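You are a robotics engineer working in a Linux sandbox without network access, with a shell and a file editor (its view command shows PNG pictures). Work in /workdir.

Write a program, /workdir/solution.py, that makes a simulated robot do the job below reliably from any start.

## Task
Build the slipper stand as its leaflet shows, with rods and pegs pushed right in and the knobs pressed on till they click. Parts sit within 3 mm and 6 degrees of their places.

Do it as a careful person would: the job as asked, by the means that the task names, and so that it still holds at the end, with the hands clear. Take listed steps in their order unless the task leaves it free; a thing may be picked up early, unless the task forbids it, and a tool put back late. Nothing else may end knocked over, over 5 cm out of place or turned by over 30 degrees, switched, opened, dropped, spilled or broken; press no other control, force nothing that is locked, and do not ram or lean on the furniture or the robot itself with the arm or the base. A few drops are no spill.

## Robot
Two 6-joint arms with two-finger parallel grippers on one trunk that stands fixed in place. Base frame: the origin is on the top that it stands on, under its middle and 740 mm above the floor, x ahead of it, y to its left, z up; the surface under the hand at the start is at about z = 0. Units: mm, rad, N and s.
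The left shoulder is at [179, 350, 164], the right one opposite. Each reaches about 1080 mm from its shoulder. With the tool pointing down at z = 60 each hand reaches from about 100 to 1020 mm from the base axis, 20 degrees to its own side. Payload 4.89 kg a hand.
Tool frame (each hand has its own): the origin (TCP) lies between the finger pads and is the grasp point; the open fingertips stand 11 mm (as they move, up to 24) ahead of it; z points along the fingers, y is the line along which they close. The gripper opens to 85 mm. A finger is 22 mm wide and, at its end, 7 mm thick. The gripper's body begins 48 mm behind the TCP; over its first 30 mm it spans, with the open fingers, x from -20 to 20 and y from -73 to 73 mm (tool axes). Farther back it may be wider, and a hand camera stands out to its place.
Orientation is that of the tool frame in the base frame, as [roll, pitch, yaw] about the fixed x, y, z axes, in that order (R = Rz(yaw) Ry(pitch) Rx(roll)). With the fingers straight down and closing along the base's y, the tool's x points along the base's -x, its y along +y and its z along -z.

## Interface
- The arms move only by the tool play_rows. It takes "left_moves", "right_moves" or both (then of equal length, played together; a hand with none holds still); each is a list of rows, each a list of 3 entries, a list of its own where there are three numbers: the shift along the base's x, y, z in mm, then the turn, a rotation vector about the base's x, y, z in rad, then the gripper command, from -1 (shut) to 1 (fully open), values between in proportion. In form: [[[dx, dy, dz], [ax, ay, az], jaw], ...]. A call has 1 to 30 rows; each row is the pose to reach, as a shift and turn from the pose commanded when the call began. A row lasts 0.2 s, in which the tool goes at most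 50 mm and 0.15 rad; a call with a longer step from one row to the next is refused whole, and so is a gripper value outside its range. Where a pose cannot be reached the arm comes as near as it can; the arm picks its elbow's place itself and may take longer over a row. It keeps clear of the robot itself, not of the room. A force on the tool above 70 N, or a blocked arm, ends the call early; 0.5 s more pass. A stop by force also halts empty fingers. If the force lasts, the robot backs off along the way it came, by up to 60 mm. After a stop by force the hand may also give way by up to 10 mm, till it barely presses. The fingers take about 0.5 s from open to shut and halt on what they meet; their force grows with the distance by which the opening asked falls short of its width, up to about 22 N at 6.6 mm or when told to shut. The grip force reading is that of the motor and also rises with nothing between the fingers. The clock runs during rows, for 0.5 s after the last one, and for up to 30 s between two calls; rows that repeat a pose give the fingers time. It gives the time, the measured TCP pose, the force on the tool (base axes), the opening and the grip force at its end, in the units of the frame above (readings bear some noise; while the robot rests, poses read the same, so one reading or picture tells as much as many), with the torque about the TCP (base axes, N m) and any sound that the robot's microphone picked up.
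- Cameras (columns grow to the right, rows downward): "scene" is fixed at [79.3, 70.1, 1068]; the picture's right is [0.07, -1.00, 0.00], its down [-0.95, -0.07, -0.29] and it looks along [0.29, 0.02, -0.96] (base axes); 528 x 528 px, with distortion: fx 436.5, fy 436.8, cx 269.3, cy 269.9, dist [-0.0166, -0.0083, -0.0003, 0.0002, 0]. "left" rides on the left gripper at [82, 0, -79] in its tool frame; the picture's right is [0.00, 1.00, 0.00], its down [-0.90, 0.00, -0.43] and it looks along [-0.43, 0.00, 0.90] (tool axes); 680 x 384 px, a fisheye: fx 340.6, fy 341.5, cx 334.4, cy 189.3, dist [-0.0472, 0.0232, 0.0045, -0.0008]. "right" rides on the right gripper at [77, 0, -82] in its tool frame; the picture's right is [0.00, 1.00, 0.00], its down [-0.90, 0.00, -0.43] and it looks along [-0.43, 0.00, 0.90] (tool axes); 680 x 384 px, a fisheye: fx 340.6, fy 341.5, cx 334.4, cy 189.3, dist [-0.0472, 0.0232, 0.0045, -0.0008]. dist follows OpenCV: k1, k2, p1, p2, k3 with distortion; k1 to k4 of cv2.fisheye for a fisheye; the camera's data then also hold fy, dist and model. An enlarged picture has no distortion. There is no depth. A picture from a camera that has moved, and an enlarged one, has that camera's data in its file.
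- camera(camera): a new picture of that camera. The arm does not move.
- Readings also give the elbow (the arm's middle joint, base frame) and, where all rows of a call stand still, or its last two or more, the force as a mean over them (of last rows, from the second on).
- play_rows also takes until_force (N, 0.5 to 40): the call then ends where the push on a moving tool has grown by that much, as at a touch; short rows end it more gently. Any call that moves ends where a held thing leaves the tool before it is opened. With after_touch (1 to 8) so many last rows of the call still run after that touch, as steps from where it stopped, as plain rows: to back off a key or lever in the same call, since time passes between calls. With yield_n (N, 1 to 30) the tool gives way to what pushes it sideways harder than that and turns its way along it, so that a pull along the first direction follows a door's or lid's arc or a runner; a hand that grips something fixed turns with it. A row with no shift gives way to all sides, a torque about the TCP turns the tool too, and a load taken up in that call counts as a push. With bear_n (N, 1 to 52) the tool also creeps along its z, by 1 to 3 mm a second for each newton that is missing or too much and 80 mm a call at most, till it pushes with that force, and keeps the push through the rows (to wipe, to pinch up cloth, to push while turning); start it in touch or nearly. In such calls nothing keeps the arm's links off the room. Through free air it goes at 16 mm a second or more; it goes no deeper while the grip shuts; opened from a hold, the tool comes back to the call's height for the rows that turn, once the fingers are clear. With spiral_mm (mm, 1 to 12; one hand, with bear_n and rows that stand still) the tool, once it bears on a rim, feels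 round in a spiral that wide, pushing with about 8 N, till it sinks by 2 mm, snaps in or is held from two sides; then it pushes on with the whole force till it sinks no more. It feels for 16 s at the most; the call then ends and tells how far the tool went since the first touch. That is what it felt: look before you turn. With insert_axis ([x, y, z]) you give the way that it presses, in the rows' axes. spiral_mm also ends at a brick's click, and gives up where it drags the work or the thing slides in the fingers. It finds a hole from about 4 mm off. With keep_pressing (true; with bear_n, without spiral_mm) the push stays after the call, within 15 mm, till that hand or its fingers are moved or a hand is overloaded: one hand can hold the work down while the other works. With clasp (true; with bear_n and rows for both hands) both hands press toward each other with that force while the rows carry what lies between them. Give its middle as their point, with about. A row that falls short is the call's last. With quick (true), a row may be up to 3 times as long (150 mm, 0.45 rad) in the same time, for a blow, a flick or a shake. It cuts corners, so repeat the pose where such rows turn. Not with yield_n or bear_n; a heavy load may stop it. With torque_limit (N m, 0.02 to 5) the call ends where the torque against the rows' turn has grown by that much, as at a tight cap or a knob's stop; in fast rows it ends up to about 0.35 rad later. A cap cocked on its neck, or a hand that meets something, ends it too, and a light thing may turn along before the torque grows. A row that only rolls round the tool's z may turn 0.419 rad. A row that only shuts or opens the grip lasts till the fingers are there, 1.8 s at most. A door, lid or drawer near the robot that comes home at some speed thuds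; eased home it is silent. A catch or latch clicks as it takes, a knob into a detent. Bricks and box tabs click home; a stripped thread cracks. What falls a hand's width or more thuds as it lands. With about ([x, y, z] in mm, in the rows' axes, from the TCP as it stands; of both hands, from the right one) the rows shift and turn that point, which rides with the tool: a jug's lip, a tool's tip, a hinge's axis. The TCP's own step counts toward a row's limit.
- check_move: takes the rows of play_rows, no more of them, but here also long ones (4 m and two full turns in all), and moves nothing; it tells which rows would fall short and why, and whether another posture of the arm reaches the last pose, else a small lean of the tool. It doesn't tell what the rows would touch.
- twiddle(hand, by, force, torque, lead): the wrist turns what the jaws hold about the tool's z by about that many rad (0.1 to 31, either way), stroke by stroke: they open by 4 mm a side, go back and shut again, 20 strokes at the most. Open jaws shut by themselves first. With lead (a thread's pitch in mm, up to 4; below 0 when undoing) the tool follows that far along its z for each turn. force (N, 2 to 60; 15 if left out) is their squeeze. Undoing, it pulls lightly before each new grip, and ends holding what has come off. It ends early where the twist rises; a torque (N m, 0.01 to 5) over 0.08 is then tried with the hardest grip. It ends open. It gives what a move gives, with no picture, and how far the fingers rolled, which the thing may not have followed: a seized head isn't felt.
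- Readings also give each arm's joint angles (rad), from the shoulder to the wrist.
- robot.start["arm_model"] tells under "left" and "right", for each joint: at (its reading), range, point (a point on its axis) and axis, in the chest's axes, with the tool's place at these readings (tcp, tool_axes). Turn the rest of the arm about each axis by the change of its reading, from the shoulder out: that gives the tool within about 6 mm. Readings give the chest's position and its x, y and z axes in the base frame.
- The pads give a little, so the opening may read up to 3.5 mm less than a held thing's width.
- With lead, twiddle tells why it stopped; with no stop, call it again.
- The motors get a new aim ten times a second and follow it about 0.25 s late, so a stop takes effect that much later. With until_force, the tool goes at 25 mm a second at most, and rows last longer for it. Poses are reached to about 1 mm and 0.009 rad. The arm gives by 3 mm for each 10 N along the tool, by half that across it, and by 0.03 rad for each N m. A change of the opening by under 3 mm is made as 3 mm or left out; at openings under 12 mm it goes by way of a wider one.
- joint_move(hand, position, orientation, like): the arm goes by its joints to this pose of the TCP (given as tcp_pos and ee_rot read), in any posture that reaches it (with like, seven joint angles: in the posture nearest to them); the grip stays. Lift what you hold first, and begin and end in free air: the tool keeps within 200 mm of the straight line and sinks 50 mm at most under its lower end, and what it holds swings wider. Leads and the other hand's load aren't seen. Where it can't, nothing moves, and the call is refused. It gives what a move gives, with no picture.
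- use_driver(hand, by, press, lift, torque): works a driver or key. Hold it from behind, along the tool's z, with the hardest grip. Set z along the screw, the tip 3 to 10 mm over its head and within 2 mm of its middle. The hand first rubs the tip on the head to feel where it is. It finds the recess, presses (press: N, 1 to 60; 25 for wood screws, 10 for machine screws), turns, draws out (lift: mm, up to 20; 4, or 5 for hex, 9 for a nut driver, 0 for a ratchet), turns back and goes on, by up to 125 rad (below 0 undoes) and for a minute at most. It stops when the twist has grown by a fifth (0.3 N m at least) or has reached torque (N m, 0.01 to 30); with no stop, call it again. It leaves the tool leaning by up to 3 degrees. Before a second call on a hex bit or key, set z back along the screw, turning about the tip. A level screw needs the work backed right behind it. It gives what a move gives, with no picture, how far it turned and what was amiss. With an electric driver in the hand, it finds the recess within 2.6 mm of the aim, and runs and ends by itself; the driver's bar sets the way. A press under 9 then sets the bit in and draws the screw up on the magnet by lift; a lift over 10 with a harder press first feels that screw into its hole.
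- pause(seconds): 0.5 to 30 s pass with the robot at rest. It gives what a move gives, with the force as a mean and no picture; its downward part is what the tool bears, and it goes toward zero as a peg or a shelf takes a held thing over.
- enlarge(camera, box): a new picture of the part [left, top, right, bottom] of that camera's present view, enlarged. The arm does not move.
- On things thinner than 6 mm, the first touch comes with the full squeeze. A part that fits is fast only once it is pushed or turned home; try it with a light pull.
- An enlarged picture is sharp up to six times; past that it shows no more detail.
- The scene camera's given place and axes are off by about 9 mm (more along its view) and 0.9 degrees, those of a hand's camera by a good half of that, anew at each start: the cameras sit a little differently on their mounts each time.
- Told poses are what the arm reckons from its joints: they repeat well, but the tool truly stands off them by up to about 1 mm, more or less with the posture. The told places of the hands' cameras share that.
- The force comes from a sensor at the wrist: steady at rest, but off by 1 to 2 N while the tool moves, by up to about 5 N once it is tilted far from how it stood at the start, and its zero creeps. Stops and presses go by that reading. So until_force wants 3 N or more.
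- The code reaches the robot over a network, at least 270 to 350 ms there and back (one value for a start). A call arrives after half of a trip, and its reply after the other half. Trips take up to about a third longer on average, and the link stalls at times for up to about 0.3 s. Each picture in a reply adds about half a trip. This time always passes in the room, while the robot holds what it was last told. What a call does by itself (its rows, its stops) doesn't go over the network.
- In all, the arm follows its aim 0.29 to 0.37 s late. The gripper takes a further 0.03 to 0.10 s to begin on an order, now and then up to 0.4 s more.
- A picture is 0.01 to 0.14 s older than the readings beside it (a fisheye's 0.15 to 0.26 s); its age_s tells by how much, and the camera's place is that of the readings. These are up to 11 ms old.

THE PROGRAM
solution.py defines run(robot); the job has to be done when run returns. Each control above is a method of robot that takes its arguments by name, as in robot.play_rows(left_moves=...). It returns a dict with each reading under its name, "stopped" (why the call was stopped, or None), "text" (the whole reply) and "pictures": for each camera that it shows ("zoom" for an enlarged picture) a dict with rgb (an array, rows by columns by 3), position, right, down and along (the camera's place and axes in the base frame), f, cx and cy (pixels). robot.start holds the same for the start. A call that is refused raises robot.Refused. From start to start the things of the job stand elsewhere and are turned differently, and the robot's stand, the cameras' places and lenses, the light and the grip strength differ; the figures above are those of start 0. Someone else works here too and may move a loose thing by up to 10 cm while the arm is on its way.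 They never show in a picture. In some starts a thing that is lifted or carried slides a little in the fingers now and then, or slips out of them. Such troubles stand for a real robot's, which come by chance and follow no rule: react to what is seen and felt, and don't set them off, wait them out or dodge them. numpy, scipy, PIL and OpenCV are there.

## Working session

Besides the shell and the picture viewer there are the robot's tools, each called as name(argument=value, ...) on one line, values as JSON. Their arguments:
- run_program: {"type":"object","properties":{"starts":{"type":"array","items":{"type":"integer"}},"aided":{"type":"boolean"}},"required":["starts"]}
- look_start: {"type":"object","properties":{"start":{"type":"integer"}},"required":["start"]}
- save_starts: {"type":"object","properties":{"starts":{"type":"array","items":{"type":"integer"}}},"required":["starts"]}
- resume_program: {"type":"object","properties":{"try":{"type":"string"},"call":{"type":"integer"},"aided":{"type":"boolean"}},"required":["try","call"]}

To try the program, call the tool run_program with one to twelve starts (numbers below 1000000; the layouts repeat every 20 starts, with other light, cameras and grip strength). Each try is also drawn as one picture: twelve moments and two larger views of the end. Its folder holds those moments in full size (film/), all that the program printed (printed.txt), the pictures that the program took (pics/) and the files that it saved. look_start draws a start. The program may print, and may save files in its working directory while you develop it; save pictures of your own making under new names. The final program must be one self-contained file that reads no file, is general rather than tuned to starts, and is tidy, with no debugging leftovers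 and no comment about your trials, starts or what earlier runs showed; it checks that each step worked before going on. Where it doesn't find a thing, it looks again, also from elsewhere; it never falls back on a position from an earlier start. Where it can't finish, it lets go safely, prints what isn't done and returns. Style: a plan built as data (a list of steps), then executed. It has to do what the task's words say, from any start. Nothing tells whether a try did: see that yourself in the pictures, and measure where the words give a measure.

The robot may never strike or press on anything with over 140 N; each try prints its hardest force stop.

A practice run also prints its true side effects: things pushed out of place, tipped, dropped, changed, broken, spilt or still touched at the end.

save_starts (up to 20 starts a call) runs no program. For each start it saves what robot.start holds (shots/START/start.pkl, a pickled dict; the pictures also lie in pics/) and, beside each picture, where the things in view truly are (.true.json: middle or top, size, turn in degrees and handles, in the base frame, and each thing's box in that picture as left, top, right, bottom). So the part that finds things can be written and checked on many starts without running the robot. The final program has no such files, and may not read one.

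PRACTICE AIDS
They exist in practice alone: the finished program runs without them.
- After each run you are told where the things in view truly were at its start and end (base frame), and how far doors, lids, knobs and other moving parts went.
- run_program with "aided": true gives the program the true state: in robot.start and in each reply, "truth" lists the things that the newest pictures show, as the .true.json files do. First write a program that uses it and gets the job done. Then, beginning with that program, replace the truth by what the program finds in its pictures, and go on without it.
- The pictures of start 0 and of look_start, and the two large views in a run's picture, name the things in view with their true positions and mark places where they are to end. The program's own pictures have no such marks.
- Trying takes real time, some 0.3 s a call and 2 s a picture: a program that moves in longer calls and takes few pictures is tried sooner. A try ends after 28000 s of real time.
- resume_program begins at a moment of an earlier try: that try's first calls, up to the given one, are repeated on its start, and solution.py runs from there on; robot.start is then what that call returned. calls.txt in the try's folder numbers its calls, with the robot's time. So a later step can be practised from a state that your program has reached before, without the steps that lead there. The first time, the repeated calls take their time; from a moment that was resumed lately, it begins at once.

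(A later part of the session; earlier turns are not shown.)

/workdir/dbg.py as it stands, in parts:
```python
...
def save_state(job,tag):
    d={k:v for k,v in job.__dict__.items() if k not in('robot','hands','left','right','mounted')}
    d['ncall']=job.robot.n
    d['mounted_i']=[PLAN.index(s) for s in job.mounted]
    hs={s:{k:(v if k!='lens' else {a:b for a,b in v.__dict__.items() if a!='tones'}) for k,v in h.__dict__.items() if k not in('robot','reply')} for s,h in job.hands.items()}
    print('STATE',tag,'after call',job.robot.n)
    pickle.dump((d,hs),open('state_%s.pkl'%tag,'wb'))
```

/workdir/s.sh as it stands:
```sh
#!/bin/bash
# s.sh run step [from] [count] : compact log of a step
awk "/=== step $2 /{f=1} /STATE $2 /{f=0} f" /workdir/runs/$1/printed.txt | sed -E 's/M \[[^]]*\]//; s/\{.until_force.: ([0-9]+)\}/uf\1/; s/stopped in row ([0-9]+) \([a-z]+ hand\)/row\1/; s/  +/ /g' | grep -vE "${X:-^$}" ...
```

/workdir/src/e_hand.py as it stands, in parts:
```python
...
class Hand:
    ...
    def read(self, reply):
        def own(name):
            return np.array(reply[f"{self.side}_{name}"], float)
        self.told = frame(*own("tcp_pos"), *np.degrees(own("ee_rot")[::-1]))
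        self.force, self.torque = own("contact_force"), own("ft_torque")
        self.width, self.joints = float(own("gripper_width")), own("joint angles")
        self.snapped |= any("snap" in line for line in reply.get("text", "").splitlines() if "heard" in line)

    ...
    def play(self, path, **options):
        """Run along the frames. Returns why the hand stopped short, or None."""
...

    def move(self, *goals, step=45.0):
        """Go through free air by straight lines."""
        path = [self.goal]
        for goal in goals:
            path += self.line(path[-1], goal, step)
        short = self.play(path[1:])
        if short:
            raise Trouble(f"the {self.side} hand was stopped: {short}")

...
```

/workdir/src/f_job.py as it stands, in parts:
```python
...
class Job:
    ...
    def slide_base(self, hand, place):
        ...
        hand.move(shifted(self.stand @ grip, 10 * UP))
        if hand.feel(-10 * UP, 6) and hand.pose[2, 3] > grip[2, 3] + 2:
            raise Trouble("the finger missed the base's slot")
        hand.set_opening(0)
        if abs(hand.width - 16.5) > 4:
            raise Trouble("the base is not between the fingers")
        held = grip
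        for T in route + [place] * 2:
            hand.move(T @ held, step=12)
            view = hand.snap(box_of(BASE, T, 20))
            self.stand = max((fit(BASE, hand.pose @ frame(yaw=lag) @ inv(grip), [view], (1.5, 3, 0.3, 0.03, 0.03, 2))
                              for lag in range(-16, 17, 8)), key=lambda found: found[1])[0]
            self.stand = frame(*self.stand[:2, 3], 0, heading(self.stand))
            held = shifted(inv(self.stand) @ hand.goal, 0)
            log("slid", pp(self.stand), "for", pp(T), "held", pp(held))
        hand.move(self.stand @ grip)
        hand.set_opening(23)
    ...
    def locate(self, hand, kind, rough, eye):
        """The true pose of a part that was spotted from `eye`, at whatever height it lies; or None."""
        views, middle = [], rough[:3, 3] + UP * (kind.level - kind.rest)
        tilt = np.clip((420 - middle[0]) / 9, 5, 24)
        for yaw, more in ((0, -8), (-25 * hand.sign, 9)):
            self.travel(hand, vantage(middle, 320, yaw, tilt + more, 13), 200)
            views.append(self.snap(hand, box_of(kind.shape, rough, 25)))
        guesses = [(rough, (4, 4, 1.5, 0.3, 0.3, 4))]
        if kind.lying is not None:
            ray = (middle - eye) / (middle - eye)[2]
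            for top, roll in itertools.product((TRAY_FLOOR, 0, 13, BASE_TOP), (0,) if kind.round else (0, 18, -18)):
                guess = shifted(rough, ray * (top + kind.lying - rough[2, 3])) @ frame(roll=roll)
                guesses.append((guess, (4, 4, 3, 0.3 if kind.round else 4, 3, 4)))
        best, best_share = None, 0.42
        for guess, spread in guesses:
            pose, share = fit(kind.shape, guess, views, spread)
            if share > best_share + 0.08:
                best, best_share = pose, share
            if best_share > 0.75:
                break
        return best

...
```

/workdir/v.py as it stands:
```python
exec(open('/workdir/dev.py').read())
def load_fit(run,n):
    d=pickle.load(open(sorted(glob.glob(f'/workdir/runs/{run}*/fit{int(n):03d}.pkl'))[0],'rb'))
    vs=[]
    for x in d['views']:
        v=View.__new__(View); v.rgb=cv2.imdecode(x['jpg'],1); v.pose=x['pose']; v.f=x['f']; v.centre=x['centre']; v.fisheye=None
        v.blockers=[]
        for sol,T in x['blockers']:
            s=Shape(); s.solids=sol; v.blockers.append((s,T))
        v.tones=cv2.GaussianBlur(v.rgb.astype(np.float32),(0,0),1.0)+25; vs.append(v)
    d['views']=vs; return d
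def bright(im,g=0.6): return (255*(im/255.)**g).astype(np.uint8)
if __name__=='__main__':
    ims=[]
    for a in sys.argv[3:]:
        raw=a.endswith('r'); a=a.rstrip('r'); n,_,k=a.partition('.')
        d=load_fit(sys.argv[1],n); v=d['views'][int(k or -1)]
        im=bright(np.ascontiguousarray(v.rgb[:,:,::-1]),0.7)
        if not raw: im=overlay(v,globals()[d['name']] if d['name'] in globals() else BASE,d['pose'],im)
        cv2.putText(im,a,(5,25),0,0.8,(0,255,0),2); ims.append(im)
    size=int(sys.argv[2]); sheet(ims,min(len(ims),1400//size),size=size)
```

```bash
cd /workdir && tail -12 runs/028_start8/printed.txt | cut -c1-160; W=170 ./s.sh 028_start8 1 1 16; grep -B12 -A8 "TROUBLE" runs/028_start5/printed.txt | cut -c1-330; grep -B6 -A2 "TROUBLE" runs/028_start1/printed.txt | cut -c1-150
```

```text
STATE 1 after call 99
Traceback (most recent call last):
  File "solution.py", line 1471, in run
    save_state(job,str(i))
    ~~~~~~~~~~^^^^^^^^^^^^
  File "solution.py", line 1462, in save_state
    pickle.dump((d,hs),open('state_%s.pkl'%tag,'wb'))
    ~~~~~~~~~~~^^^^^^^^^^^^^^^^^^^^^^^^^^^^^^^^^^^^^^
_pickle.PicklingError: Can't pickle <class '<run_path>.Hold'>: import of module '<run_path>' failed

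                                                                                                                                                                
['CRASH']
=== step 1 heel plate
 #72 l n16 [486.9, 420.3, 422.8] F [-0.6, 0.7, 1.2] w 85.1 
found heel plate [(0.72, '(454.0 354.5 5.0|y84.6 p0.0 r0.0)')]
 #74 l n5 [449.1, 352.6, 242.3] F [0.4, 1.2, 1.1] w 85.1 
 #76 l n6 [511.3, 326.2, 233.9] F [-0.7, 1.4, 0.1] w 85.1 
 fit074 PLATE (453.7 352.6 5.0|y-95.2 p-0.0 r-0.3) 0.69
 fit075 PLATE (453.9 352.5 5.2|y-95.2 p-0.1 r-1.0) 0.74
 fit076 PLATE (453.8 352.7 2.7|y-95.3 p-0.1 r2.6) 0.58
 fit077 PLATE (453.9 352.5 5.3|y-95.3 p-0.2 r-1.2) 0.74
 fit078 PLATE (453.6 352.5 4.5|y-95.1 p0.3 r0.5) 0.65
 fit079 PLATE (453.8 352.7 2.8|y-95.4 p0.1 r2.6) 0.63
 fit080 PLATE (453.9 352.5 5.1|y-95.2 p-0.0 r-1.1) 0.71
 fit081 PLATE (453.9 352.5 5.2|y-95.2 p0.3 r-0.9) 0.65
 fit082 PLATE (469.0 352.4 12.7|y-94.8 p-3.0 r8.8) 0.48
 fit083 PLATE (453.9 352.5 5.4|y-95.3 p-0.2 r-1.3) 0.74
 fit084 PLATE (453.9 352.5 5.5|y-95.3 p-0.3 r-1.3) 0.74
   #21 r n11  [151.0, 58.8, 215.9] F [0.9, -0.2, 0.4] M [0.04, 0.16, 0.01] w 85.3 
label 0.40173626
pivot [315.02  71.65] 27.25 -19.914589918996114
   #24 r n3  [246.8, -14.2, 173.4] F [-0.1, 0.0, 0.4] M [-0.04, -0.04, -0.01] w 22.5 
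   fit011 BASE~ (220.5 78.7 0.1|y-73.9 p0.0 r-0.0) 1.00
   #26 r n3  [247.2, -13.9, 57.1] F [0.0, -0.5, 0.6] M [0.08, 0.01, 0.02] w 22.5 
   fit012 BASE~ (220.2 78.4 0.4|y-74.0 p0.0 r0.0) 0.99
   #28 r n1  [246.7, -14.7, 53.1] F [0.3, 0.1, 0.4] M [-0.03, 0.06, 0.01] w 22.5 
   #29 r n4 {'until_force': 6} [246.9, -13.9, 43.1] F [0.0, -0.1, 0.5] M [0.02, 0.02, -0.01] w 22.5 
   #30 r n3  [246.9, -13.7, 43.1] F [-1.0, 0.7, 2.1] M [-0.06, 0.14, 0.12] w 17.6 
   #31 r n8  [309.8, -19.5, 42.3] F [1.7, -3.2, 1.6] M [-0.05, 0.01, 0.4] w 19.9 stops so far: 1, the hardest at 70 N / stopped in row 8 (right hand): the force on the tool passed its limit at 70 N (the readings are from after the stop); the commanded pose is now the measured one
base, label to the front: the right hand was stopped: stopped in row 8 (right hand): the force on the tool passed its limit at 70 N (the readings are from after the stop); the commanded pose is now the measured one
TROUBLE the right hand was stopped: stopped in row 8 (right hand): the force on the tool passed its limit at 70 N (the readings are from after the stop); the commanded pose is now the measured one
   #34 r n3  [309.3, -19.1, 42.3] F [-0.6, -2.0, 0.7] M [-0.01, -0.04, 0.04] w 27.3 stops so far: 1, the hardest at 70 N
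   #35 r n20 {'until_force': 15} [309.2, -18.9, 159.4] F [0.0, -0.3, 0.1] M [0.05, 0.0, -0.01] w 27.5 stops so far: 1, the hardest at 70 N
   #36 r n12 {'until_force': 15} [309.4, -19.1, 230.0] F [0.0, -0.1, -0.2] M [0.0, 0.02, -0.02] w 27.5 stops so far: 1, the hardest at 70 N
=== step 0 base, label to the front
   #38 r n7  [333.4, 74.5, 422.6] F [-0.5, -0.1, -0.1] M [0.02, -0.05, 0.02] w 27.5 stops so far: 1, the hardest at 70 N
   #40 r n13  [344.7, 70.4, 232.2] F [0.1, -0.1, 0.4] M [0.02, 0.01, 0.0] w 27.5 stops so far: 1, the hardest at 70 N
   fit013 BASE (265.6 66.3 0.4|y114.5 p0.0 r-0.4) 0.94
   fit014 BASE (265.6 66.3 0.3|y114.5 p0.0 r-0.4) 0.95
   #24 r n3  [324.2, 16.2, 172.0] F [0.5, -0.1, 0.4] M [-0.01, 0.07, 0.01] w 22.1 
   fit011 BASE~ (236.6 56.7 0.2|y-24.9 p-0.0 r0.0) 0.99
   #26 r n3  [323.9, 16.0, 56.9] F [0.0, -0.8, 0.2] M [0.13, 0.0, 0.01] w 21.6 
   fit012 BASE~ (236.0 57.1 0.2|y-24.7 p0.0 r-0.0) 0.37
   fit013 BASE (238.3 56.1 -0.2|y-24.7 p-0.0 r0.0) 0.26
base, label to the front: the base is not where it was
TROUBLE the base is not where it was
   #30 r n3  [323.9, 15.9, 56.8] F [0.4, -0.3, 0.3] M [0.03, 0.06, 0.02] w 29.7 
   #31 r n20 {'until_force': 15} [324.0, 16.0, 175.8] F [0.4, -0.2, -0.5] M [0.03, 0.06, 0.0] w 29.9 
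```

```bash
cd /workdir && grep -l "passed its limit" runs/*/printed.txt; for r in runs/027_start* runs/028_start*; do echo -n "$(basename $r): "; awk '/^pivot/{f=1} /^label/{if(f)exit} f && /#/ {for(i=1;i<=NF;i++) if($i=="w") printf "%s ",$(i+1)}' $r/printed.txt; echo; done; grep -A12 "^pivot" runs/027_start5/printed.txt | cut -c1-130 | tail -6; ls runs/028_start5/film; grep -E "^3[0-3] " runs/028_start5/calls.txt
```

```text
runs/019_start0/printed.txt
runs/028_start5/printed.txt
027_start10: 22.0 22.0 22.0 22.0 17.6 17.6 18.9 20.0 21.6 23.1 17.6 23.1 23.1 85.2 85.2 
027_start11: 22.3 22.3 22.3 22.3 17.6 18.4 19.2 19.2 19.6 19.6 19.2 19.2 17.6 23.2 23.2 85.2 85.2 
027_start12: 22.4 22.0 22.0 22.0 17.6 17.6 19.2 19.6 20.4 22.8 24.8 25.2 17.6 23.2 23.2 85.3 85.3 
027_start13: 22.0 22.0 22.0 22.0 17.6 17.6 17.6 17.6 17.6 17.6 17.6 23.2 23.2 85.2 85.2 
027_start15: 22.0 22.0 22.0 22.0 17.6 20.0 24.8 25.2 24.8 24.4 17.6 23.2 23.2 85.2 85.2 
027_start4: 21.8 21.8 21.8 21.8 17.7 18.0 19.0 19.0 19.0 18.7 18.4 17.7 23.1 23.1 85.3 85.3 
027_start5: 22.5 22.5 22.5 22.5 17.6 21.2 25.6 25.6 25.2 25.2 17.6 23.1 23.1 85.3 85.3 
027_start6: 22.0 22.0 22.0 22.0 22.0 17.6 17.6 18.5 21.6 24.8 24.4 24.8 24.8 24.8 24.1 23.1 17.6 23.1 23.1 85.2 85.2 
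027_start7: 22.0 22.0 22.0 22.0 17.7 17.7 18.4 21.3 24.9 22.4 22.0 23.2 23.2 22.8 22.4 17.7 23.2 23.2 85.1 85.1 84.7 
027_start9: 22.1 22.1 22.1 22.1 17.7 17.7 19.1 17.9 17.7 17.7 17.7 17.7 17.7 23.2 23.2 85.1 85.1 
028_start1: 22.1 21.6 29.7 29.9 29.9 29.9 29.7 29.7 29.7 29.7 29.7 29.7 
028_start14: 22.0 22.0 22.0 22.0 17.7 19.2 19.2 19.5 19.5 19.5 17.7 23.2 23.2 85.2 85.2 
028_start5: 22.5 22.5 22.5 22.5 17.6 19.9 27.3 27.5 27.5 27.5 27.5 27.5 27.5 27.5 27.5 27.5 
028_start8: 22.1 22.1 22.1 22.1 22.1 17.7 17.7 18.4 21.6 24.8 22.8 17.9 17.7 17.9 18.4 18.9 17.7 23.2 23.2 85.1 85.1 
   #30 r n3  [246.7, -13.8, 43.1] F [-0.6, -1.2, 2.4] M [-0.02, 0.13, -0.04] w 17.6 
   #31 r n8  [338.6, -20.5, 42.4] F [-5.5, 0.8, 0.2] M [0.07, 0.08, 0.58] w 21.2 
   fit013 BASE (291.0 63.0 0.2|y-63.8 p0.4 r-0.5) 0.97
   fit014 BASE (291.0 63.1 0.2|y-63.8 p0.4 r-0.5) 0.96
   fit015 BASE (303.5 69.2 0.1|y-63.8 p0.4 r-0.5) 0.78
   fit016 BASE (322.3 74.6 -0.1|y-79.5 p0.2 r-0.6) 0.32
00_0s.png
01_20s.png
02_32s.png
03_50s.png
04_67s.png
05_87s.png
06_99s.png
07_117s.png
08_131s.png
09_159s.png
10_182s.png
11_204s.png
30 53.8 s play_rows
31 56.2 s play_rows
32 57.6 s pause
33 59.0 s pause
```

```bash
cd /workdir && python v.py 028_start5 460 12 13 && cp /tmp/m.png /tmp/a.png && python v.py 028_start1 460 12 && python - <<'E'
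import cv2,numpy as np
a=cv2.imread('/tmp/a.png'); b=cv2.imread('/tmp/m.png'); cv2.imwrite('/tmp/m.png',np.hstack([a,b]))
E
```

```text
(no output)
```

View /tmp/m.png

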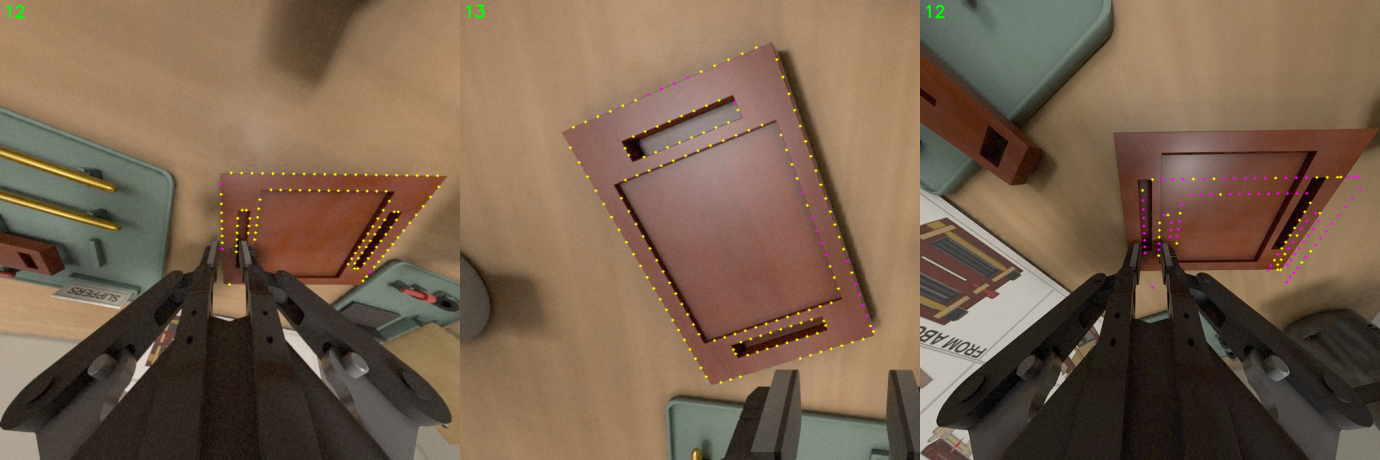

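```bash
cd /workdir && cat > ed.py <<'E'
def edit(path,*pairs):
    s=open(path).read()
    for old,new in zip(pairs[::2],pairs[1::2]):
        assert s.count(old)>=1,(path,old[:80])
        s=s.replace(old,new,1)
    open(path,'w').write(s)
def between(path,a,b,new):
    s=open(path).read(); i=s.index(a); j=s.index(b,i); open(path,'w').write(s[:i]+new+s[j:])
J='/workdir/src/f_job.py'; H='/workdir/src/e_hand.py'; P='/workdir/src/d_parts.py'; C='/workdir/src/c_fit.py'
E
python - <<'E'
from ed import *
edit('dbg.py',"if k not in('robot','reply')","if k not in('robot','reply','hold')")
edit(H,'''    def move(self, *goals, step=45.0):
        """Go through free air by straight lines."""''','''    def move(self, *goals, step=45.0, **options):
        """Go by straight lines on which nothing is expected to be in the way."""''',"self.play(path[1:])\n        if short","self.play(path[1:], **options)\n        if short")
edit(J,"hand.move(T @ held, step=12)","hand.move(T @ held, step=12, until_force=20)","if best_share > 0.75:","if best_share > 0.65:")
E
./mk.sh 0 14 3
```

```text
(no output)
```

run_program(starts=[14,8,1,5])

```text
start 14: the program ran to its end; ended at 352 s after 237 calls; force stops 0; side effects: none; picture: runs/029_start14/film.png
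truly, at the start (base frame, mm): slipper stand base middle [186.0, -14.0, 12.0], turned -102.0 degrees; heel plate middle [313.0, 254.0, 20.0], turned -90.0 degrees; cross rail middle [319.0, -295.0, 19.0], turned 90.0 degrees; slipper sign middle [361.0, -256.0, 22.0], turned -90.0 degrees; side board middle [307.0, 427.0, 86.0], turned -90.0 degrees; brass rod middle [180.0, -318.0, 22.0], turned 0.0 degrees; locking peg middle [188.0, 234.0, 22.0], turned -179.0 degrees; side board middle [307.0, 366.0, 86.0], turned -90.0 degrees; brass rod middle [225.0, -318.0, 22.0], turned 0.0 degrees; locking peg middle [361.0, -396.0, 22.0], turned -172.0 degrees; rod knob middle [188.0, 397.0, 22.0], turned 0.0 degrees; rod knob middle [188.0, 327.0, 22.0], turned 0.0 degrees; slipper stand leaflet middle [495.0, 0.0, 133.0], turned -90.0 degrees; rod tray middle [273.0, -316.0, 10.0], turned -90.0 degrees
truly, at the end (base frame, mm): slipper stand base middle [285.0, 3.0, 12.0], turned -89.0 degrees; heel plate middle [285.0, 3.0, 33.0], turned -89.0 degrees; cross rail middle [319.0, -295.0, 19.0], turned 90.0 degrees; slipper sign middle [361.0, -256.0, 22.0], turned -90.0 degrees; side board middle [284.0, 84.0, 88.0], turned -89.0 degrees; brass rod middle [180.0, -318.0, 22.0], turned 0.0 degrees; locking peg middle [188.0, 234.0, 22.0], turned -180.0 degrees; side board middle [286.0, -78.0, 88.0], turned -89.0 degrees; brass rod middle [225.0, -318.0, 22.0], turned 0.0 degrees; locking peg middle [361.0, -396.0, 22.0], turned -172.0 degrees; rod knob middle [188.0, 397.0, 22.0], turned 0.0 degrees; rod knob middle [188.0, 327.0, 22.0], turned 0.0 degrees; rod tray middle [273.0, -316.0, 10.0], turned -90.0 degrees; board tray middle [272.0, 315.0, 11.0], turned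 -90.0 degrees; slipper stand leaflet middle [495.0, 0.0, 133.0], turned -90.0 degrees
                                                                                                                                                                                                                                                                                                                                                                                                                                                                                                                                                                                                                                                                                                                                                                                                                                                                                                                                                                                                                                                                                                                                                                                                                                                                                                                                                                                                                                                                                                                                                                                                                                                                                                                                                                                                                                                                                                                                                                                                                                                                                                                                                                                                                                                                                                                                                                                                         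                                                                          
['4:rod is out of reach', '4:rod is out of reach', '4:rod is out of reach', '4:rod is out of reach', 'GAVE UP']

start 8: the program ran to its end; ended at 952 s after 567 calls; force stops 0; side effects: none; picture: runs/029_start8/film.png
truly, at the start (base frame, mm): slipper stand base middle [263.0, 92.0, 12.0], turned 21.0 degrees; heel plate middle [453.0, 352.0, 20.0], turned -95.0 degrees; cross rail middle [378.0, -214.0, 20.0], turned -95.0 degrees; slipper sign middle [453.0, -161.0, 22.0], turned -95.0 degrees; side board middle [464.0, 523.0, 86.0], turned -95.0 degrees; brass rod middle [268.0, -206.0, 22.0], turned -5.0 degrees; locking peg middle [327.0, 343.0, 22.0], turned 175.0 degrees; side board middle [459.0, 463.0, 86.0], turned -95.0 degrees; brass rod middle [313.0, -210.0, 22.0], turned -5.0 degrees; locking peg middle [440.0, -300.0, 22.0], turned -177.0 degrees; rod knob middle [343.0, 505.0, 22.0], turned -5.0 degrees; rod knob middle [336.0, 435.0, 22.0], turned -5.0 degrees; slipper stand leaflet middle [611.0, 81.0, 133.0], turned -95.0 degrees; rod tray middle [360.0, -212.0, 10.0], turned -95.0 degrees; board tray middle [419.0, 415.0, 11.0], turned -95.0 degrees
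truly, at the end (base frame, mm): slipper stand base middle [402.0, 101.0, 12.0], turned -97.0 degrees; heel plate middle [401.0, 101.0, 33.0], turned -96.0 degrees; cross rail middle [402.0, 101.0, 141.0], turned -96.0 degrees; slipper sign middle [403.0, 102.0, 155.0], turned -96.0 degrees; side board middle [412.0, 181.0, 88.0], turned -96.0 degrees; brass rod middle [456.0, 92.0, 115.0], turned -6.0 degrees; locking peg middle [412.0, 191.0, 152.0], turned 174.0 degrees; side board middle [393.0, 21.0, 88.0], turned -96.0 degrees; brass rod middle [348.0, 104.0, 115.0], turned -6.0 degrees; locking peg middle [393.0, 12.0, 152.0], turned -5.0 degrees; rod knob middle [360.0, 206.0, 115.0], turned -6.0 degrees; rod knob middle [467.0, 194.0, 115.0], turned -6.0 degrees; board tray middle [419.0, 415.0, 11.0], turned -95.0 degrees; rod tray middle [360.0, -212.0, 10.0], turned -95.0 degrees
                                                                                                                                                                                                                                                                                                                                                                                                                                                                                                                                                                                                                                                                                                                                                                                                                                                                                                                                                                                                                                                                                                                                                                                                                                                                                                                                                                                                                                                                                                                                                    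                                                                                                                                                                                                                                                                                                                                                                                                                                                                                                                                                                                                                                                                                                                                                                                                                                                                                                                                                                            
['0:right hand was stopped: stopped in row 2 (right hand): force']

start 1: the program ran to its end; ended at 1235 s after 743 calls; force stops 1, the hardest at 88 N; side effects: none; picture: runs/029_start1/film.png
truly, at the start (base frame, mm): slipper stand base middle [236.0, 58.0, 12.0], turned -25.0 degrees; heel plate middle [409.0, 282.0, 20.0], turned -87.0 degrees; cross rail middle [424.0, -205.0, 19.0], turned -72.0 degrees; slipper sign middle [487.0, -224.0, 22.0], turned -87.0 degrees; side board middle [394.0, 454.0, 86.0], turned -87.0 degrees; brass rod middle [310.0, -297.0, 22.0], turned 3.0 degrees; locking peg middle [285.0, 255.0, 22.0], turned -176.0 degrees; side board middle [397.0, 394.0, 86.0], turned -87.0 degrees; brass rod middle [355.0, -294.0, 22.0], turned 3.0 degrees; locking peg middle [495.0,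 -364.0, 22.0], turned -169.0 degrees; rod knob middle [277.0, 417.0, 22.0], turned 4.0 degrees; rod knob middle [281.0, 347.0, 22.0], turned 4.0 degrees; slipper stand leaflet middle [605.0, 38.0, 133.0], turned -87.0 degrees; rod tray middle [402.0, -289.0, 10.0], turned -87.0 degrees; board tray middle [365.0, 340.0, 11.0], turned -87.0 degrees
truly, at the end (base frame, mm): slipper stand base middle [401.0, 23.0, 12.0], turned -89.0 degrees; heel plate middle [401.0, 24.0, 33.0], turned -89.0 degrees; cross rail middle [401.0, 22.0, 141.0], turned -89.0 degrees; slipper sign middle [487.0, -224.0, 22.0], turned -87.0 degrees; side board middle [399.0, 104.0, 88.0], turned -89.0 degrees; brass rod middle [347.0, 19.0, 115.0], turned 1.0 degrees; locking peg middle [399.0, 113.0, 152.0], turned -178.0 degrees; side board middle [403.0, -58.0, 88.0], turned -89.0 degrees; brass rod middle [455.0, 21.0, 115.0], turned 1.0 degrees; locking peg middle [400.0, -135.0, 13.0], turned -164.0 degrees; rod knob middle [345.0, 122.0, 115.0], turned 1.0 degrees; rod knob middle [453.0, 124.0, 115.0], turned -179.0 degrees; slipper stand leaflet middle [605.0, 38.0, 133.0], turned -87.0 degrees; board tray middle [365.0, 342.0, 11.0], turned -87.0 degrees; rod tray middle [402.0, -289.0, 10.0], turned -87.0 degrees
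                                                                                                                                                                                                                                                                                                                                                                                                                                                                                                                                                                                                                                                                                                                                                                                                                                                                                                                                                                                                                                                                                                                                                                                                                                                                                                                                                                                                                                                                                                                                                                                                                                                                                                                                                                                                                                                                                                                                                                                                                                                                                                                                                                                                                                   
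['0:right hand was stopped: stopped in row 5 (right hand): force', '0:base is not where it was', '0:right hand was stopped: stopped in row 3 (right hand): force', '3:left hand was stopped: stopped in row 4 (left hand): force o', '12:a peg is not right in', '12:a peg is not right in', '12:a peg is not right in', '12:a peg is not right in', 'GAVE UP']

start 5: the program ran to its end; ended at 1007 s after 595 calls; force stops 0; side effects: none; picture: runs/029_start5/film.png
truly, at the start (base frame, mm): slipper stand base middle [220.0, 78.0, 12.0], turned -74.0 degrees; heel plate middle [381.0, 322.0, 20.0], turned -93.0 degrees; cross rail middle [340.0, -333.0, 19.0], turned -92.0 degrees; slipper sign middle [398.0, -190.0, 22.0], turned -93.0 degrees; side board middle [387.0, 494.0, 86.0], turned -94.0 degrees; brass rod middle [214.0, -241.0, 22.0], turned -3.0 degrees; locking peg middle [255.0, 310.0, 22.0], turned 177.0 degrees; side board middle [383.0, 435.0, 86.0], turned -93.0 degrees; brass rod middle [259.0, -243.0, 22.0], turned -3.0 degrees; locking peg middle [390.0, -329.0, 22.0], turned -175.0 degrees; rod knob middle [266.0, 472.0, 22.0], turned -3.0 degrees; rod knob middle [262.0, 403.0, 22.0], turned -3.0 degrees; slipper stand leaflet middle [547.0, 57.0, 133.0], turned -93.0 degrees; board tray middle [345.0, 385.0, 11.0], turned -94.0 degrees; rod tray middle [307.0, -244.0, 10.0], turned -93.0 degrees
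truly, at the end (base frame, mm): slipper stand base middle [341.0, 70.0, 12.0], turned -95.0 degrees; heel plate middle [341.0, 70.0, 33.0], turned -95.0 degrees; cross rail middle [341.0, 70.0, 141.0], turned -95.0 degrees; slipper sign middle [398.0, -189.0, 22.0], turned -93.0 degrees; side board middle [347.0, 151.0, 88.0], turned -95.0 degrees; brass rod middle [394.0, 63.0, 115.0], turned 175.0 degrees; locking peg middle [349.0, 234.0, 14.0], turned -54.0 degrees; side board middle [334.0, -11.0, 88.0], turned -95.0 degrees; brass rod middle [286.0, 72.0, 115.0], turned 175.0 degrees; locking peg middle [334.0, -20.0, 152.0], turned 175.0 degrees; rod knob middle [294.0, 174.0, 115.0], turned 175.0 degrees; rod knob middle [402.0, 165.0, 115.0], turned -5.0 degrees; rod tray middle [307.0, -244.0, 10.0], turned -93.0 degrees
                                                                                                                                                                                                                                                                                                                                                                                                                                                                                                                                                                                                                                                                                                                                                                                                                                                                                                                                                                                                                                                                                                                                                                                                                                                                                                                                                                                                                                                                                                                                                                                                                 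                                                                                                                                                                                                                                                                                                                                                                                                                                                                                                                                                                                                                                                                                                                                                                                                          
['11:peg is not in its seat', '11:peg is not where it was', '11:peg is not where it was', '11:left hand was stopped: stopped in row 9 (left hand): arm was', 'GAVE UP']
```

```bash
cd /workdir && echo "--- 8"; grep -B5 "^TROUBLE" runs/029_start8/printed.txt | grep -vE "fit|^base," | cut -c1-190; echo "--- 1"; grep -B5 "^TROUBLE the [lr]" runs/029_start1/printed.txt | grep -vE "fit|^(base|left side)" | cut -c1-250
```

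```text
--- 8
slid (353.0 107.5 0.0|y-94.4 p0.0 r0.0) for (356.2 107.1 0.0|y-96.0 p0.0 r0.0) held (97.0 0.3 42.7|y-99.3 p0.0 r-180.0)
   #47 r n4 {'until_force': 20} [347.3, 11.2, 42.2] F [1.4, 0.0, -0.1] M [-0.19, 0.08, 0.7] w 19.1 stopped in row 2 (right hand): TOUCH
TROUBLE the right hand was stopped: stopped in row 2 (right hand): the force on the tool changed by as much as was asked; the commanded pose now lies on the row's line, as far along as the t
--- 1
   #28 r n1  [324.1, 15.7, 52.5] F [0.2, -0.5, 0.4] M [0.08, 0.05, 0.01] w 21.6 
   #29 r n4 {'until_force': 6} [323.9, 15.6, 42.7] F [0.8, -0.4, 0.6] M [0.06, 0.12, 0.02] w 21.6 
   #30 r n3  [323.4, 15.7, 42.5] F [-1.8, 0.4, 0.7] M [0.26, 0.03, 0.02] w 17.7 
   #31 r n7 {'until_force': 20} [367.9, 0.2, 42.1] F [6.1, -4.9, 0.7] M [0.08, -0.12, 0.06] w 17.7 stopped in row 5 (right hand): TOUCH
TROUBLE the right hand was stopped: stopped in row 5 (right hand): the force on the tool changed by as much as was asked; the commanded pose now lies on the row's line, as far along as the tool got
--
slid (309.2 29.4 0.0|y-84.0 p0.0 r0.0) for (313.5 29.4 0.0|y-86.3 p0.0 r0.0) held (96.2 0.0 42.7|y-108.8 p0.0 r180.0)
   #94 r n8 {'until_force': 20} [335.9, -67.6, 42.6] F [0.9, -2.3, 1.3] M [-0.08, 0.02, 0.65] w 23.7 stopped in row 3 (right hand): TOUCH
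TROUBLE the right hand was stopped: stopped in row 3 (right hand): the force on the tool changed by as much as was asked; the commanded pose now lies on the row's line, as far along as the tool got
--
   #228 l n10  [627.4, 336.2, 422.5] F [0.6, -1.7, -0.5] M [0.25, 0.07, -0.06] w 85.1 
found side board [(0.59, '(627.7 278.3 22.0|y96.3 p0.0 r0.0)'), (0.54, '(692.2 495.8 22.0|y0.0 p0.0 r0.0)'), (0.53, '(626.2 558.8 22.0|y90.4 p0.0 r0.0)'), (0.5, '(690.7 351.8 22.0|y0.0 p0.0 r0.0)')]
   #230 l n3  [686.5, 353.0, 363.9] F [0.3, 0.0, -0.7] M [0.01, 0.0, 0.03] w 85.1 
   #232 l n6  [699.6, 348.9, 359.8] F [-1.7, -1.0, -1.3] M [0.11, -0.14, -0.03] w 85.1 stops so far: 1, the hardest at 88 N / stopped in row 4 (left hand): the force on the tool passed its limit at 88 N (the readings are from after the stop); the com
TROUBLE the left hand was stopped: stopped in row 4 (left hand): the force on the tool passed its limit at 88 N (the readings are from after the stop); the commanded pose is now the measured one
```

```bash
cd /workdir && W=150 X='fit[0-9]+ BASE' ./s.sh 029_start5 11 1 52
```

```text
=== step 11 left peg
 #474 r n11 [379.7, -329.6, 330.4] F [0.3, -0.7, 0.1] w 85.3 
 #475 l n3 [416.8, 386.3, 422.1] F [-1.0, -0.3, -0.9] w 85.3 
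found peg [(0.76, '(254.0 310.0 22.3|y87.1 p0.0 r0.0)')]
 #477 l n5 [302.2, 309.2, 248.4] F [0.1, -0.8, -0.4] w 85.3 
 #479 l n6 [355.0, 260.3, 223.7] F [-0.9, 0.6, -0.6] w 85.3 
 fit199 PEG (256.9 311.1 21.3|y85.8 p0.0 r-0.0) 0.91
grip (6.5 -2.1 14.7|y0.0 p0.0 r-172.0) 224
 #483 l n16 [263.4, 315.3, 80.4] F [-0.4, -1.2, -0.2] w 27.5 
 fit200 PEG (256.9 311.1 21.4|y85.9 p0.2 r0.0) 0.96
 #485 l n1 [261.7, 315.5, 65.6] F [-0.6, -0.6, -0.5] w 27.5 
 #486 l n6 uf5 [257.7, 316.5, 35.7] F [0.6, -1.0, 0.2] w 27.5 
 fit201 PEG (257.3 310.9 21.6|y85.9 p0.4 r0.0) 0.98
 #488 l n3 [257.7, 316.5, 35.7] F [0.3, -1.0, -0.2] w 14.7 
width 14.7 force [ 0.3 -1. -0.2]
 #489 l n4 [257.8, 316.2, 76.1] F [0.4, -1.0, -0.6] w 14.7 
width 14.7 force [ 0.2 -0.9 -0.8] [ 0.09 0.02 -0.02] load (-6.7 0.0 14.4|y-0.0 p0.0 r172.0)
 #491 l n9 [352.3, 221.3, 167.3] F [-0.2, -0.3, 0.0] w 14.7 
 fit202 PEG~ (353.0 215.9 153.5|y85.3 p0.1 r-8.1) 0.94
load (-6.0 0.6 13.4|y-0.1 p-0.7 r172.0) 0.94
 #494 l n2 [350.2, 200.0, 165.7] F [-0.1, 0.1, 0.2] w 14.7 
 fit203 PEG~ (351.1 195.0 152.8|y85.4 p-0.5 r-8.2) 0.98
load (-5.7 0.6 13.0|y-0.1 p-0.5 r172.0) 0.98
 #496 l n1 uf5 [351.0, 196.3, 165.9] F [-0.5, -0.6, 0.5] w 14.7 
 #497 l n1 uf5 [350.0, 192.9, 166.8] F [-0.1, -0.3, 0.3] w 14.7 
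lined (-119.2 -0.1 153.7|y-179.8 p-0.3 r-8.0) [-89.19 0.01 153.57]
 #498 l n3 uf5 [348.8, 180.1, 166.2] F [1.1, 0.4, 0.1] w 14.7 
part (-106.3 -0.2 153.1|y-179.8 p-0.3 r-8.0) 16.3
 #499 l n3 [348.5, 180.1, 166.0] F [-0.3, -0.8, 0.2] w 27.3 heard: thud
 #500 l n2 [348.6, 180.3, 226.2] F [-0.7, -0.9, -0.2] w 27.3 
 #501 l n3 [353.4, 226.9, 194.3] F [0.4, -0.2, 0.9] w 0.0 
 #502 l n5 uf5 [353.2, 227.0, 169.4] F [-0.9, -0.3, -0.1] w 0.0 
 #503 l n10 uf4 [351.2, 198.9, 169.3] F [-0.5, -0.5, -0.2] w 0.0 
prop (-130.8 0.0 169.3|y179.8 p-0.2 r179.8)
 #504 l n3 [351.4, 209.2, 239.4] F [0.2, -0.8, -0.4] w 0.0 
 #505 l n14 [295.2, 72.5, 303.2] F [-0.5, -0.7, 0.3] w 85.3 
 fit205 PEG~ (349.9 160.1 152.9|y85.1 p0.0 r0.0) 0.35
 fit206 PEG (351.6 159.5 153.9|y85.0 p-0.0 r0.0) 0.31
is left peg (0.3 0.0 0.1|y0.1 p0.0 r0.0) 0.35
 #507 l n5 [305.7, 96.9, 303.1] F [0.0, -1.3, 0.5] w 85.3 
 fit208 PEG~ (349.6 159.2 152.8|y85.1 p-0.0 r-0.0) 0.28
 fit209 PEG (349.2 158.7 152.6|y85.1 p-0.0 r-0.0) 0.28
is left peg (-0.8 -0.2 0.0|y0.0 p-0.0 r-0.0) 0.28
 #509 l n7 [297.3, 57.6, 302.5] F [-0.3, -0.6, 0.4] w 85.3 
 fit211 PEG~ (349.9 160.5 153.1|y84.9 p-0.0 r0.0) 0.29
 fit212 PEG (351.3 171.5 153.8|y84.9 p0.1 r-0.0) 0.35
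is left peg (0.7 -0.1 0.3|y-0.1 p-0.0 r0.0) 0.29
 #511 l n6 [408.4, 69.2, 422.1] F [-0.8, -0.6, -0.7] w 85.3 
found peg [(0.68, '(350.8 230.7 22.3|y-89.6 p0.0 r0.0)'), (0.51, '(322.3 -78.3 22.3|y77.9 p0.0 r0.0)'), (0.44, '(331.3 -0.3 22.3|y-89.6 p0.0 r0.0)'), 
 #513 l n6 [354.9, 229.1, 254.0] F [-0.6, -1.1, 0.2] w 85.3 
 #515 l n6 [415.3, 198.3, 241.4] F [-1.1, 0.0, -0.3] w 85.3 
 fit213 PEG (350.4 234.7 19.2|y-88.6 p0.0 r0.0) 0.46
```

```bash
cd /workdir && W=150 X='fit[0-9]+ BASE' ./s.sh 029_start1 3 1 24; echo ...; W=150 X='fit[0-9]+' ./s.sh 029_start1 10 17 16;  W=150 X='fit[0-9]+' ./s.sh 029_start1 12 1 22; grep -n thud runs/029_start*/printed.txt | cut -c1-120
```

```text
=== step 3 left side board
 #210 l n9 [434.5, 335.1, 422.8] F [0.7, -1.4, -1.1] w 85.1 
found side board [(0.76, '(394.5 455.5 22.0|y94.3 p0.0 r0.0)'), (0.44, '(409.5 187.0 22.0|y90.4 p0.0 r0.0)'), (0.43, '(304.5 448.0 22.0|y92.3 p0.0 r0.
 #212 l n4 [390.5, 456.6, 363.8] F [0.5, -0.9, -0.8] w 85.1 
 #214 l n6 [452.5, 429.8, 354.2] F [0.9, -1.0, -0.1] w 85.1 
 fit142 BOARD (393.6 454.6 21.4|y-86.6 p0.2 r-0.1) 0.18
 #216 l n4 [435.1, 335.2, 422.3] F [1.6, -0.1, -0.3] w 85.1 
found side board [(0.76, '(394.5 455.5 22.0|y94.3 p0.0 r0.0)'), (0.44, '(409.5 187.0 22.0|y90.4 p0.0 r0.0)'), (0.43, '(304.5 448.0 22.0|y94.3 p0.0 r0.
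 #218 l n4 [390.5, 456.8, 363.2] F [0.5, -0.5, -0.7] w 85.1 
 #220 l n6 [452.4, 429.9, 354.8] F [0.8, -1.2, -0.4] w 85.1 
 fit143 BOARD (393.1 454.5 22.3|y-86.6 p0.2 r-0.1) 0.22
 #222 l n8 [326.3, 117.1, 422.5] F [1.1, -0.4, -0.3] w 85.1 
found side board [(0.53, '(389.7 -20.6 22.0|y90.4 p0.0 r0.0)'), (0.38, '(356.7 -56.6 22.0|y88.4 p0.0 r0.0)'), (0.37, '(382.2 132.4 22.0|y92.3 p0.0 r0.
 #224 l n4 [385.4, -18.9, 363.4] F [-0.2, 0.1, -1.0] w 85.1 
 #226 l n6 [447.5, -45.9, 354.7] F [0.4, -0.8, -0.1] w 85.1 
 fit144 BOARD (390.4 -41.4 22.2|y-89.2 p0.2 r-0.0) 0.22
 #228 l n10 [627.4, 336.2, 422.5] F [0.6, -1.7, -0.5] w 85.1 
found side board [(0.59, '(627.7 278.3 22.0|y96.3 p0.0 r0.0)'), (0.54, '(692.2 495.8 22.0|y0.0 p0.0 r0.0)'), (0.53, '(626.2 558.8 22.0|y90.4 p0.0 r0.0
 #230 l n3 [686.5, 353.0, 363.9] F [0.3, 0.0, -0.7] w 85.1 
 #232 l n6 [699.6, 348.9, 359.8] F [-1.7, -1.0, -1.3] w 85.1 stops so far: 1, the hardest at 88 N / row4: the force on the tool passed its limit at 88
left side board: the left hand was stopped: row4: the force on the tool passed its limit at 88 N (the readings are from after the stop); the commanded
TROUBLE the left hand was stopped: row4: the force on the tool passed its limit at 88 N (the readings are from after the stop); the commanded pose is 
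=== step 3 left side board
 #236 l n7 [434.4, 335.0, 422.9] F [1.5, -1.1, -0.2] w 85.1 stops so far: 1, the hardest at 88 N
...
load (-7.7 -0.6 15.5|y-0.1 p-0.0 r180.0) 0.94
 #569 r n1 uf5 [404.7, -105.4, 168.1] F [-0.5, -0.4, 0.8] w 14.7 stops so far: 1, the hardest at 88 N
 #570 r n1 uf5 [403.6, -103.6, 168.2] F [0.0, -0.1, 0.8] w 14.7 stops so far: 1, the hardest at 88 N
lined (119.6 0.1 152.7|y-0.0 p0.0 r-0.1) [ 89.64 0.09 152.68]
 #571 r n3 uf5 [403.3, -89.9, 168.6] F [-0.1, -0.8, 1.2] w 14.7 stops so far: 1, the hardest at 88 N
part (105.9 0.0 153.1|y-0.0 p0.0 r-0.1) 15.9
 #572 r n3 [403.3, -90.0, 168.6] F [-0.5, -0.3, 0.8] w 27.1 heard: thud / stops so far: 1, the hardest at 88 N
 #573 r n2 [403.0, -90.0, 228.2] F [0.1, 0.0, 0.3] w 27.1 stops so far: 1, the hardest at 88 N
 #574 r n3 [404.5, -135.3, 194.4] F [-0.5, 0.1, 1.1] w 0.0 stops so far: 1, the hardest at 88 N
 #575 r n5 uf5 [404.3, -135.3, 169.5] F [-0.2, 0.4, 1.1] w 0.0 stops so far: 1, the hardest at 88 N
 #576 r n10 uf4 [403.8, -107.4, 169.4] F [-0.2, -0.1, 0.8] w 0.0 stops so far: 1, the hardest at 88 N
prop (131.2 -0.3 169.4|y-0.1 p0.0 r179.9)
 #577 r n3 [404.4, -117.5, 239.8] F [-0.5, -0.2, 0.6] w 0.0 stops so far: 1, the hardest at 88 N
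 #578 r n14 [358.1, 23.0, 302.5] F [0.0, 0.1, 0.8] w 85.1 stops so far: 1, the hardest at 88 N
is right peg (0.1 0.2 0.1|y0.0 p0.0 r0.0) 0.28
 #580 r n5 [366.0, -1.9, 303.1] F [-0.2, 0.3, 0.9] w 85.1 stops so far: 1, the hardest at 88 N
=== step 12 pegs right in
 #616 r n13 [405.3, -118.8, 194.3] F [-0.3, -0.3, 0.4] w 0.0 stops so far: 1, the hardest at 88 N
 #617 r n5 uf5 [405.0, -118.9, 169.5] F [-0.5, 0.2, 0.8] w 0.0 stops so far: 1, the hardest at 88 N
 #618 r n5 uf4 [405.1, -107.3, 169.7] F [-0.6, -0.7, 0.6] w 0.0 stops so far: 1, the hardest at 88 N
prop (131.2 0.2 169.7|y-0.1 p0.0 r-180.0)
 #619 l n14 [398.7, 168.3, 194.4] F [0.8, 0.8, 0.6] w 0.0 stops so far: 1, the hardest at 88 N
 #620 l n5 uf5 [398.9, 168.2, 169.8] F [1.1, 0.7, 0.4] w 0.0 stops so far: 1, the hardest at 88 N
 #621 l n4 uf4 [398.9, 156.1, 169.4] F [0.8, 0.2, -0.4] w 0.0 stops so far: 1, the hardest at 88 N
prop (-130.9 -0.5 169.4|y-179.9 p-0.0 r-179.8)
 #622 l n3 [399.1, 155.3, 169.2] F [1.4, 0.3, -0.5] w 0.0 stops so far: 1, the hardest at 88 N
sq -0.2 0.3 -130.0 False
 #623 l n3 [399.2, 154.4, 169.1] F [1.0, 0.9, -0.5] w 0.0 stops so far: 1, the hardest at 88 N
sq -0.3 0.7 -129.1 False
 #624 l n3 [398.8, 152.3, 169.2] F [1.3, 0.7, 0.3] w 0.0 stops so far: 1, the hardest at 88 N
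sq 0.7 0.5 -127.1 False
 #625 l n3 [398.6, 151.4, 169.0] F [1.3, 1.1, 0.3] w 0.0 stops so far: 1, the hardest at 88 N
sq -0.5 0.6 -126.2 False
 #626 l n3 [399.0, 150.2, 169.3] F [1.2, 0.9, 0.6] w 0.0 stops so far: 1, the hardest at 88 N
sq -0.5 0.3 -125.0 False
 #627 l n3 [399.0, 149.4, 169.2] F [1.2, 0.3, 0.2] w 0.0 stops so far: 1, the hardest at 88 N
sq 0.5 0.1 -124.2 False
 #628 l n3 [398.6, 147.6, 169.1] F [1.2, 1.7, -0.1] w 0.0 stops so far: 1, the hardest at 88 N
runs/029_start1/printed.txt:810:   #572 r n3  [403.3, -90.0, 168.6] F [-0.5, -0.3, 0.8] M [0.05, -0.08, 0.0] w 27.1 hear
runs/029_start5/printed.txt:696:   #499 l n3  [348.5, 180.1, 166.0] F [-0.3, -0.8, 0.2] M [0.09, -0.05, 0.0] w 27.3 hear
```

```bash
cd /workdir && grep -E "^is right peg" runs/029_start1/printed.txt | head -4; cat runs/027_*/printed.txt runs/029_start8/printed.txt | grep "^is " | sed -E 's/^is (right |left |back |front )?//; s/\(.*\)//' | awk '{k=$1 $2; if($2~/^[0-9]/)k=$1; v[k]=v[k] " " $NF} END{for(k in v){n=split(v[k],a," "); asort(a); print k,n,a[1],a[2],a[3],a[4],a[int(n/2)]}}'; grep -E "^bore" runs/029_*/printed.txt; for s in 8 1 5; do awk '/=== step/{printf "\n %s:",$3} /^load/{gsub(/[(|]/," "); printf " [%s,%s,%s]",$2,$3,$4} /^width.*load/{gsub(/[(|]/," "); printf " {%s,%s}",$(NF-5),$(NF-3)} /^miss/{printf " %s",$0}' runs/029_start$s/printed.txt | grep -E "^ [4-7]:" | cut -c1-220; done
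```

```text
is right peg (0.1 0.2 0.1|y0.0 p0.0 r0.0) 0.28
is right peg (-0.1 0.3 0.1|y0.0 p-0.0 r-0.0) 0.35
is right peg (2.1 1.2 0.3|y0.1 p0.2 r0.0) 0.51
is right peg (0.3 0.2 0.1|y-0.0 p-0.0 r0.0) 0.28
rod 38 0.79 0.8 0.8 0.81 0.88
crossrail 19 0.8 0.83 0.83 0.84 0.91
heelplate 20 0.56 0.71 0.75 0.77 0.87
knob 39 0.45 0.47 0.48 0.5 0.79
peg 54 0.58 0.59 0.63 0.67 0.79
sign 21 0.59 0.65 0.68 0.69 0.79
sideboard 63 0.66 0.73 0.76 0.77 0.82
runs/029_start1/printed.txt:bore 33.332893 33.15513
runs/029_start1/printed.txt:bore 32.87599 32.62079
runs/029_start5/printed.txt:bore 36.30414 36.19256
runs/029_start5/printed.txt:bore 35.83466 35.880623
runs/029_start8/printed.txt:bore 33.882195 34.08856
runs/029_start8/printed.txt:bore 36.363144 36.030937
 4: {-96.5,13.4} [-95.2,0.3,13.2] [-95.1,0.7,13.4] miss [-0.34  0.04  0.47]
 5: {-95.8,13.2} [-95.0,0.4,13.9] [-93.4,0.9,13.3] miss [-1.39  0.16 -0.98] miss [-1.07  0.13  0.4 ]
 6: {-0.1,14.9} {-2.8,13.4} [-2.6,-0.3,13.9] [-2.5,-0.3,14.0]
 7: {0.6,14.5} {-3.1,13.6} [-2.9,-0.2,14.0] [-2.7,-0.3,14.1]
 4: {-96.2,13.3} [-95.8,-0.3,13.3] [-95.0,-0.5,13.3] miss [1.2  0.03 1.52] miss [-0.99 -0.02  0.83]
 5: {-96.4,12.8} [-95.8,-0.4,12.7] [-93.8,-0.7,11.6] miss [-0.16 -0.   -0.63]
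 6: {0.2,14.6} {-2.8,14.6} [-2.9,1.0,12.3] [-3.0,1.2,12.4] [-3.2,1.3,12.5] [-3.3,1.3,12.6]
 7: {-0.1,14.4} {-3.3,14.6} [-3.4,0.8,11.9] [-3.6,1.2,11.9]
 4: {-96.0,12.8} [-95.9,0.1,12.9] [-96.4,-0.1,20.7] miss [-0.2   0.02  2.82] miss [ 0.47 -0.04  0.35]
 5: {-95.7,13.3} [-95.4,0.1,13.0] [-94.7,0.4,14.3] miss [-0.27  0.02  0.08]
 6: {0.3,14.5} {-3.0,13.7} [-2.9,0.4,13.8] [-2.8,0.6,13.9]
 7: {0.1,14.6} {-3.1,14.5} [-3.1,0.6,15.1] [-3.0,0.7,15.1] [-3.0,0.7,15.0] [-3.0,0.8,15.0] [-2.9,0.8,15.0] [-2.9,0.8,14.9]
```

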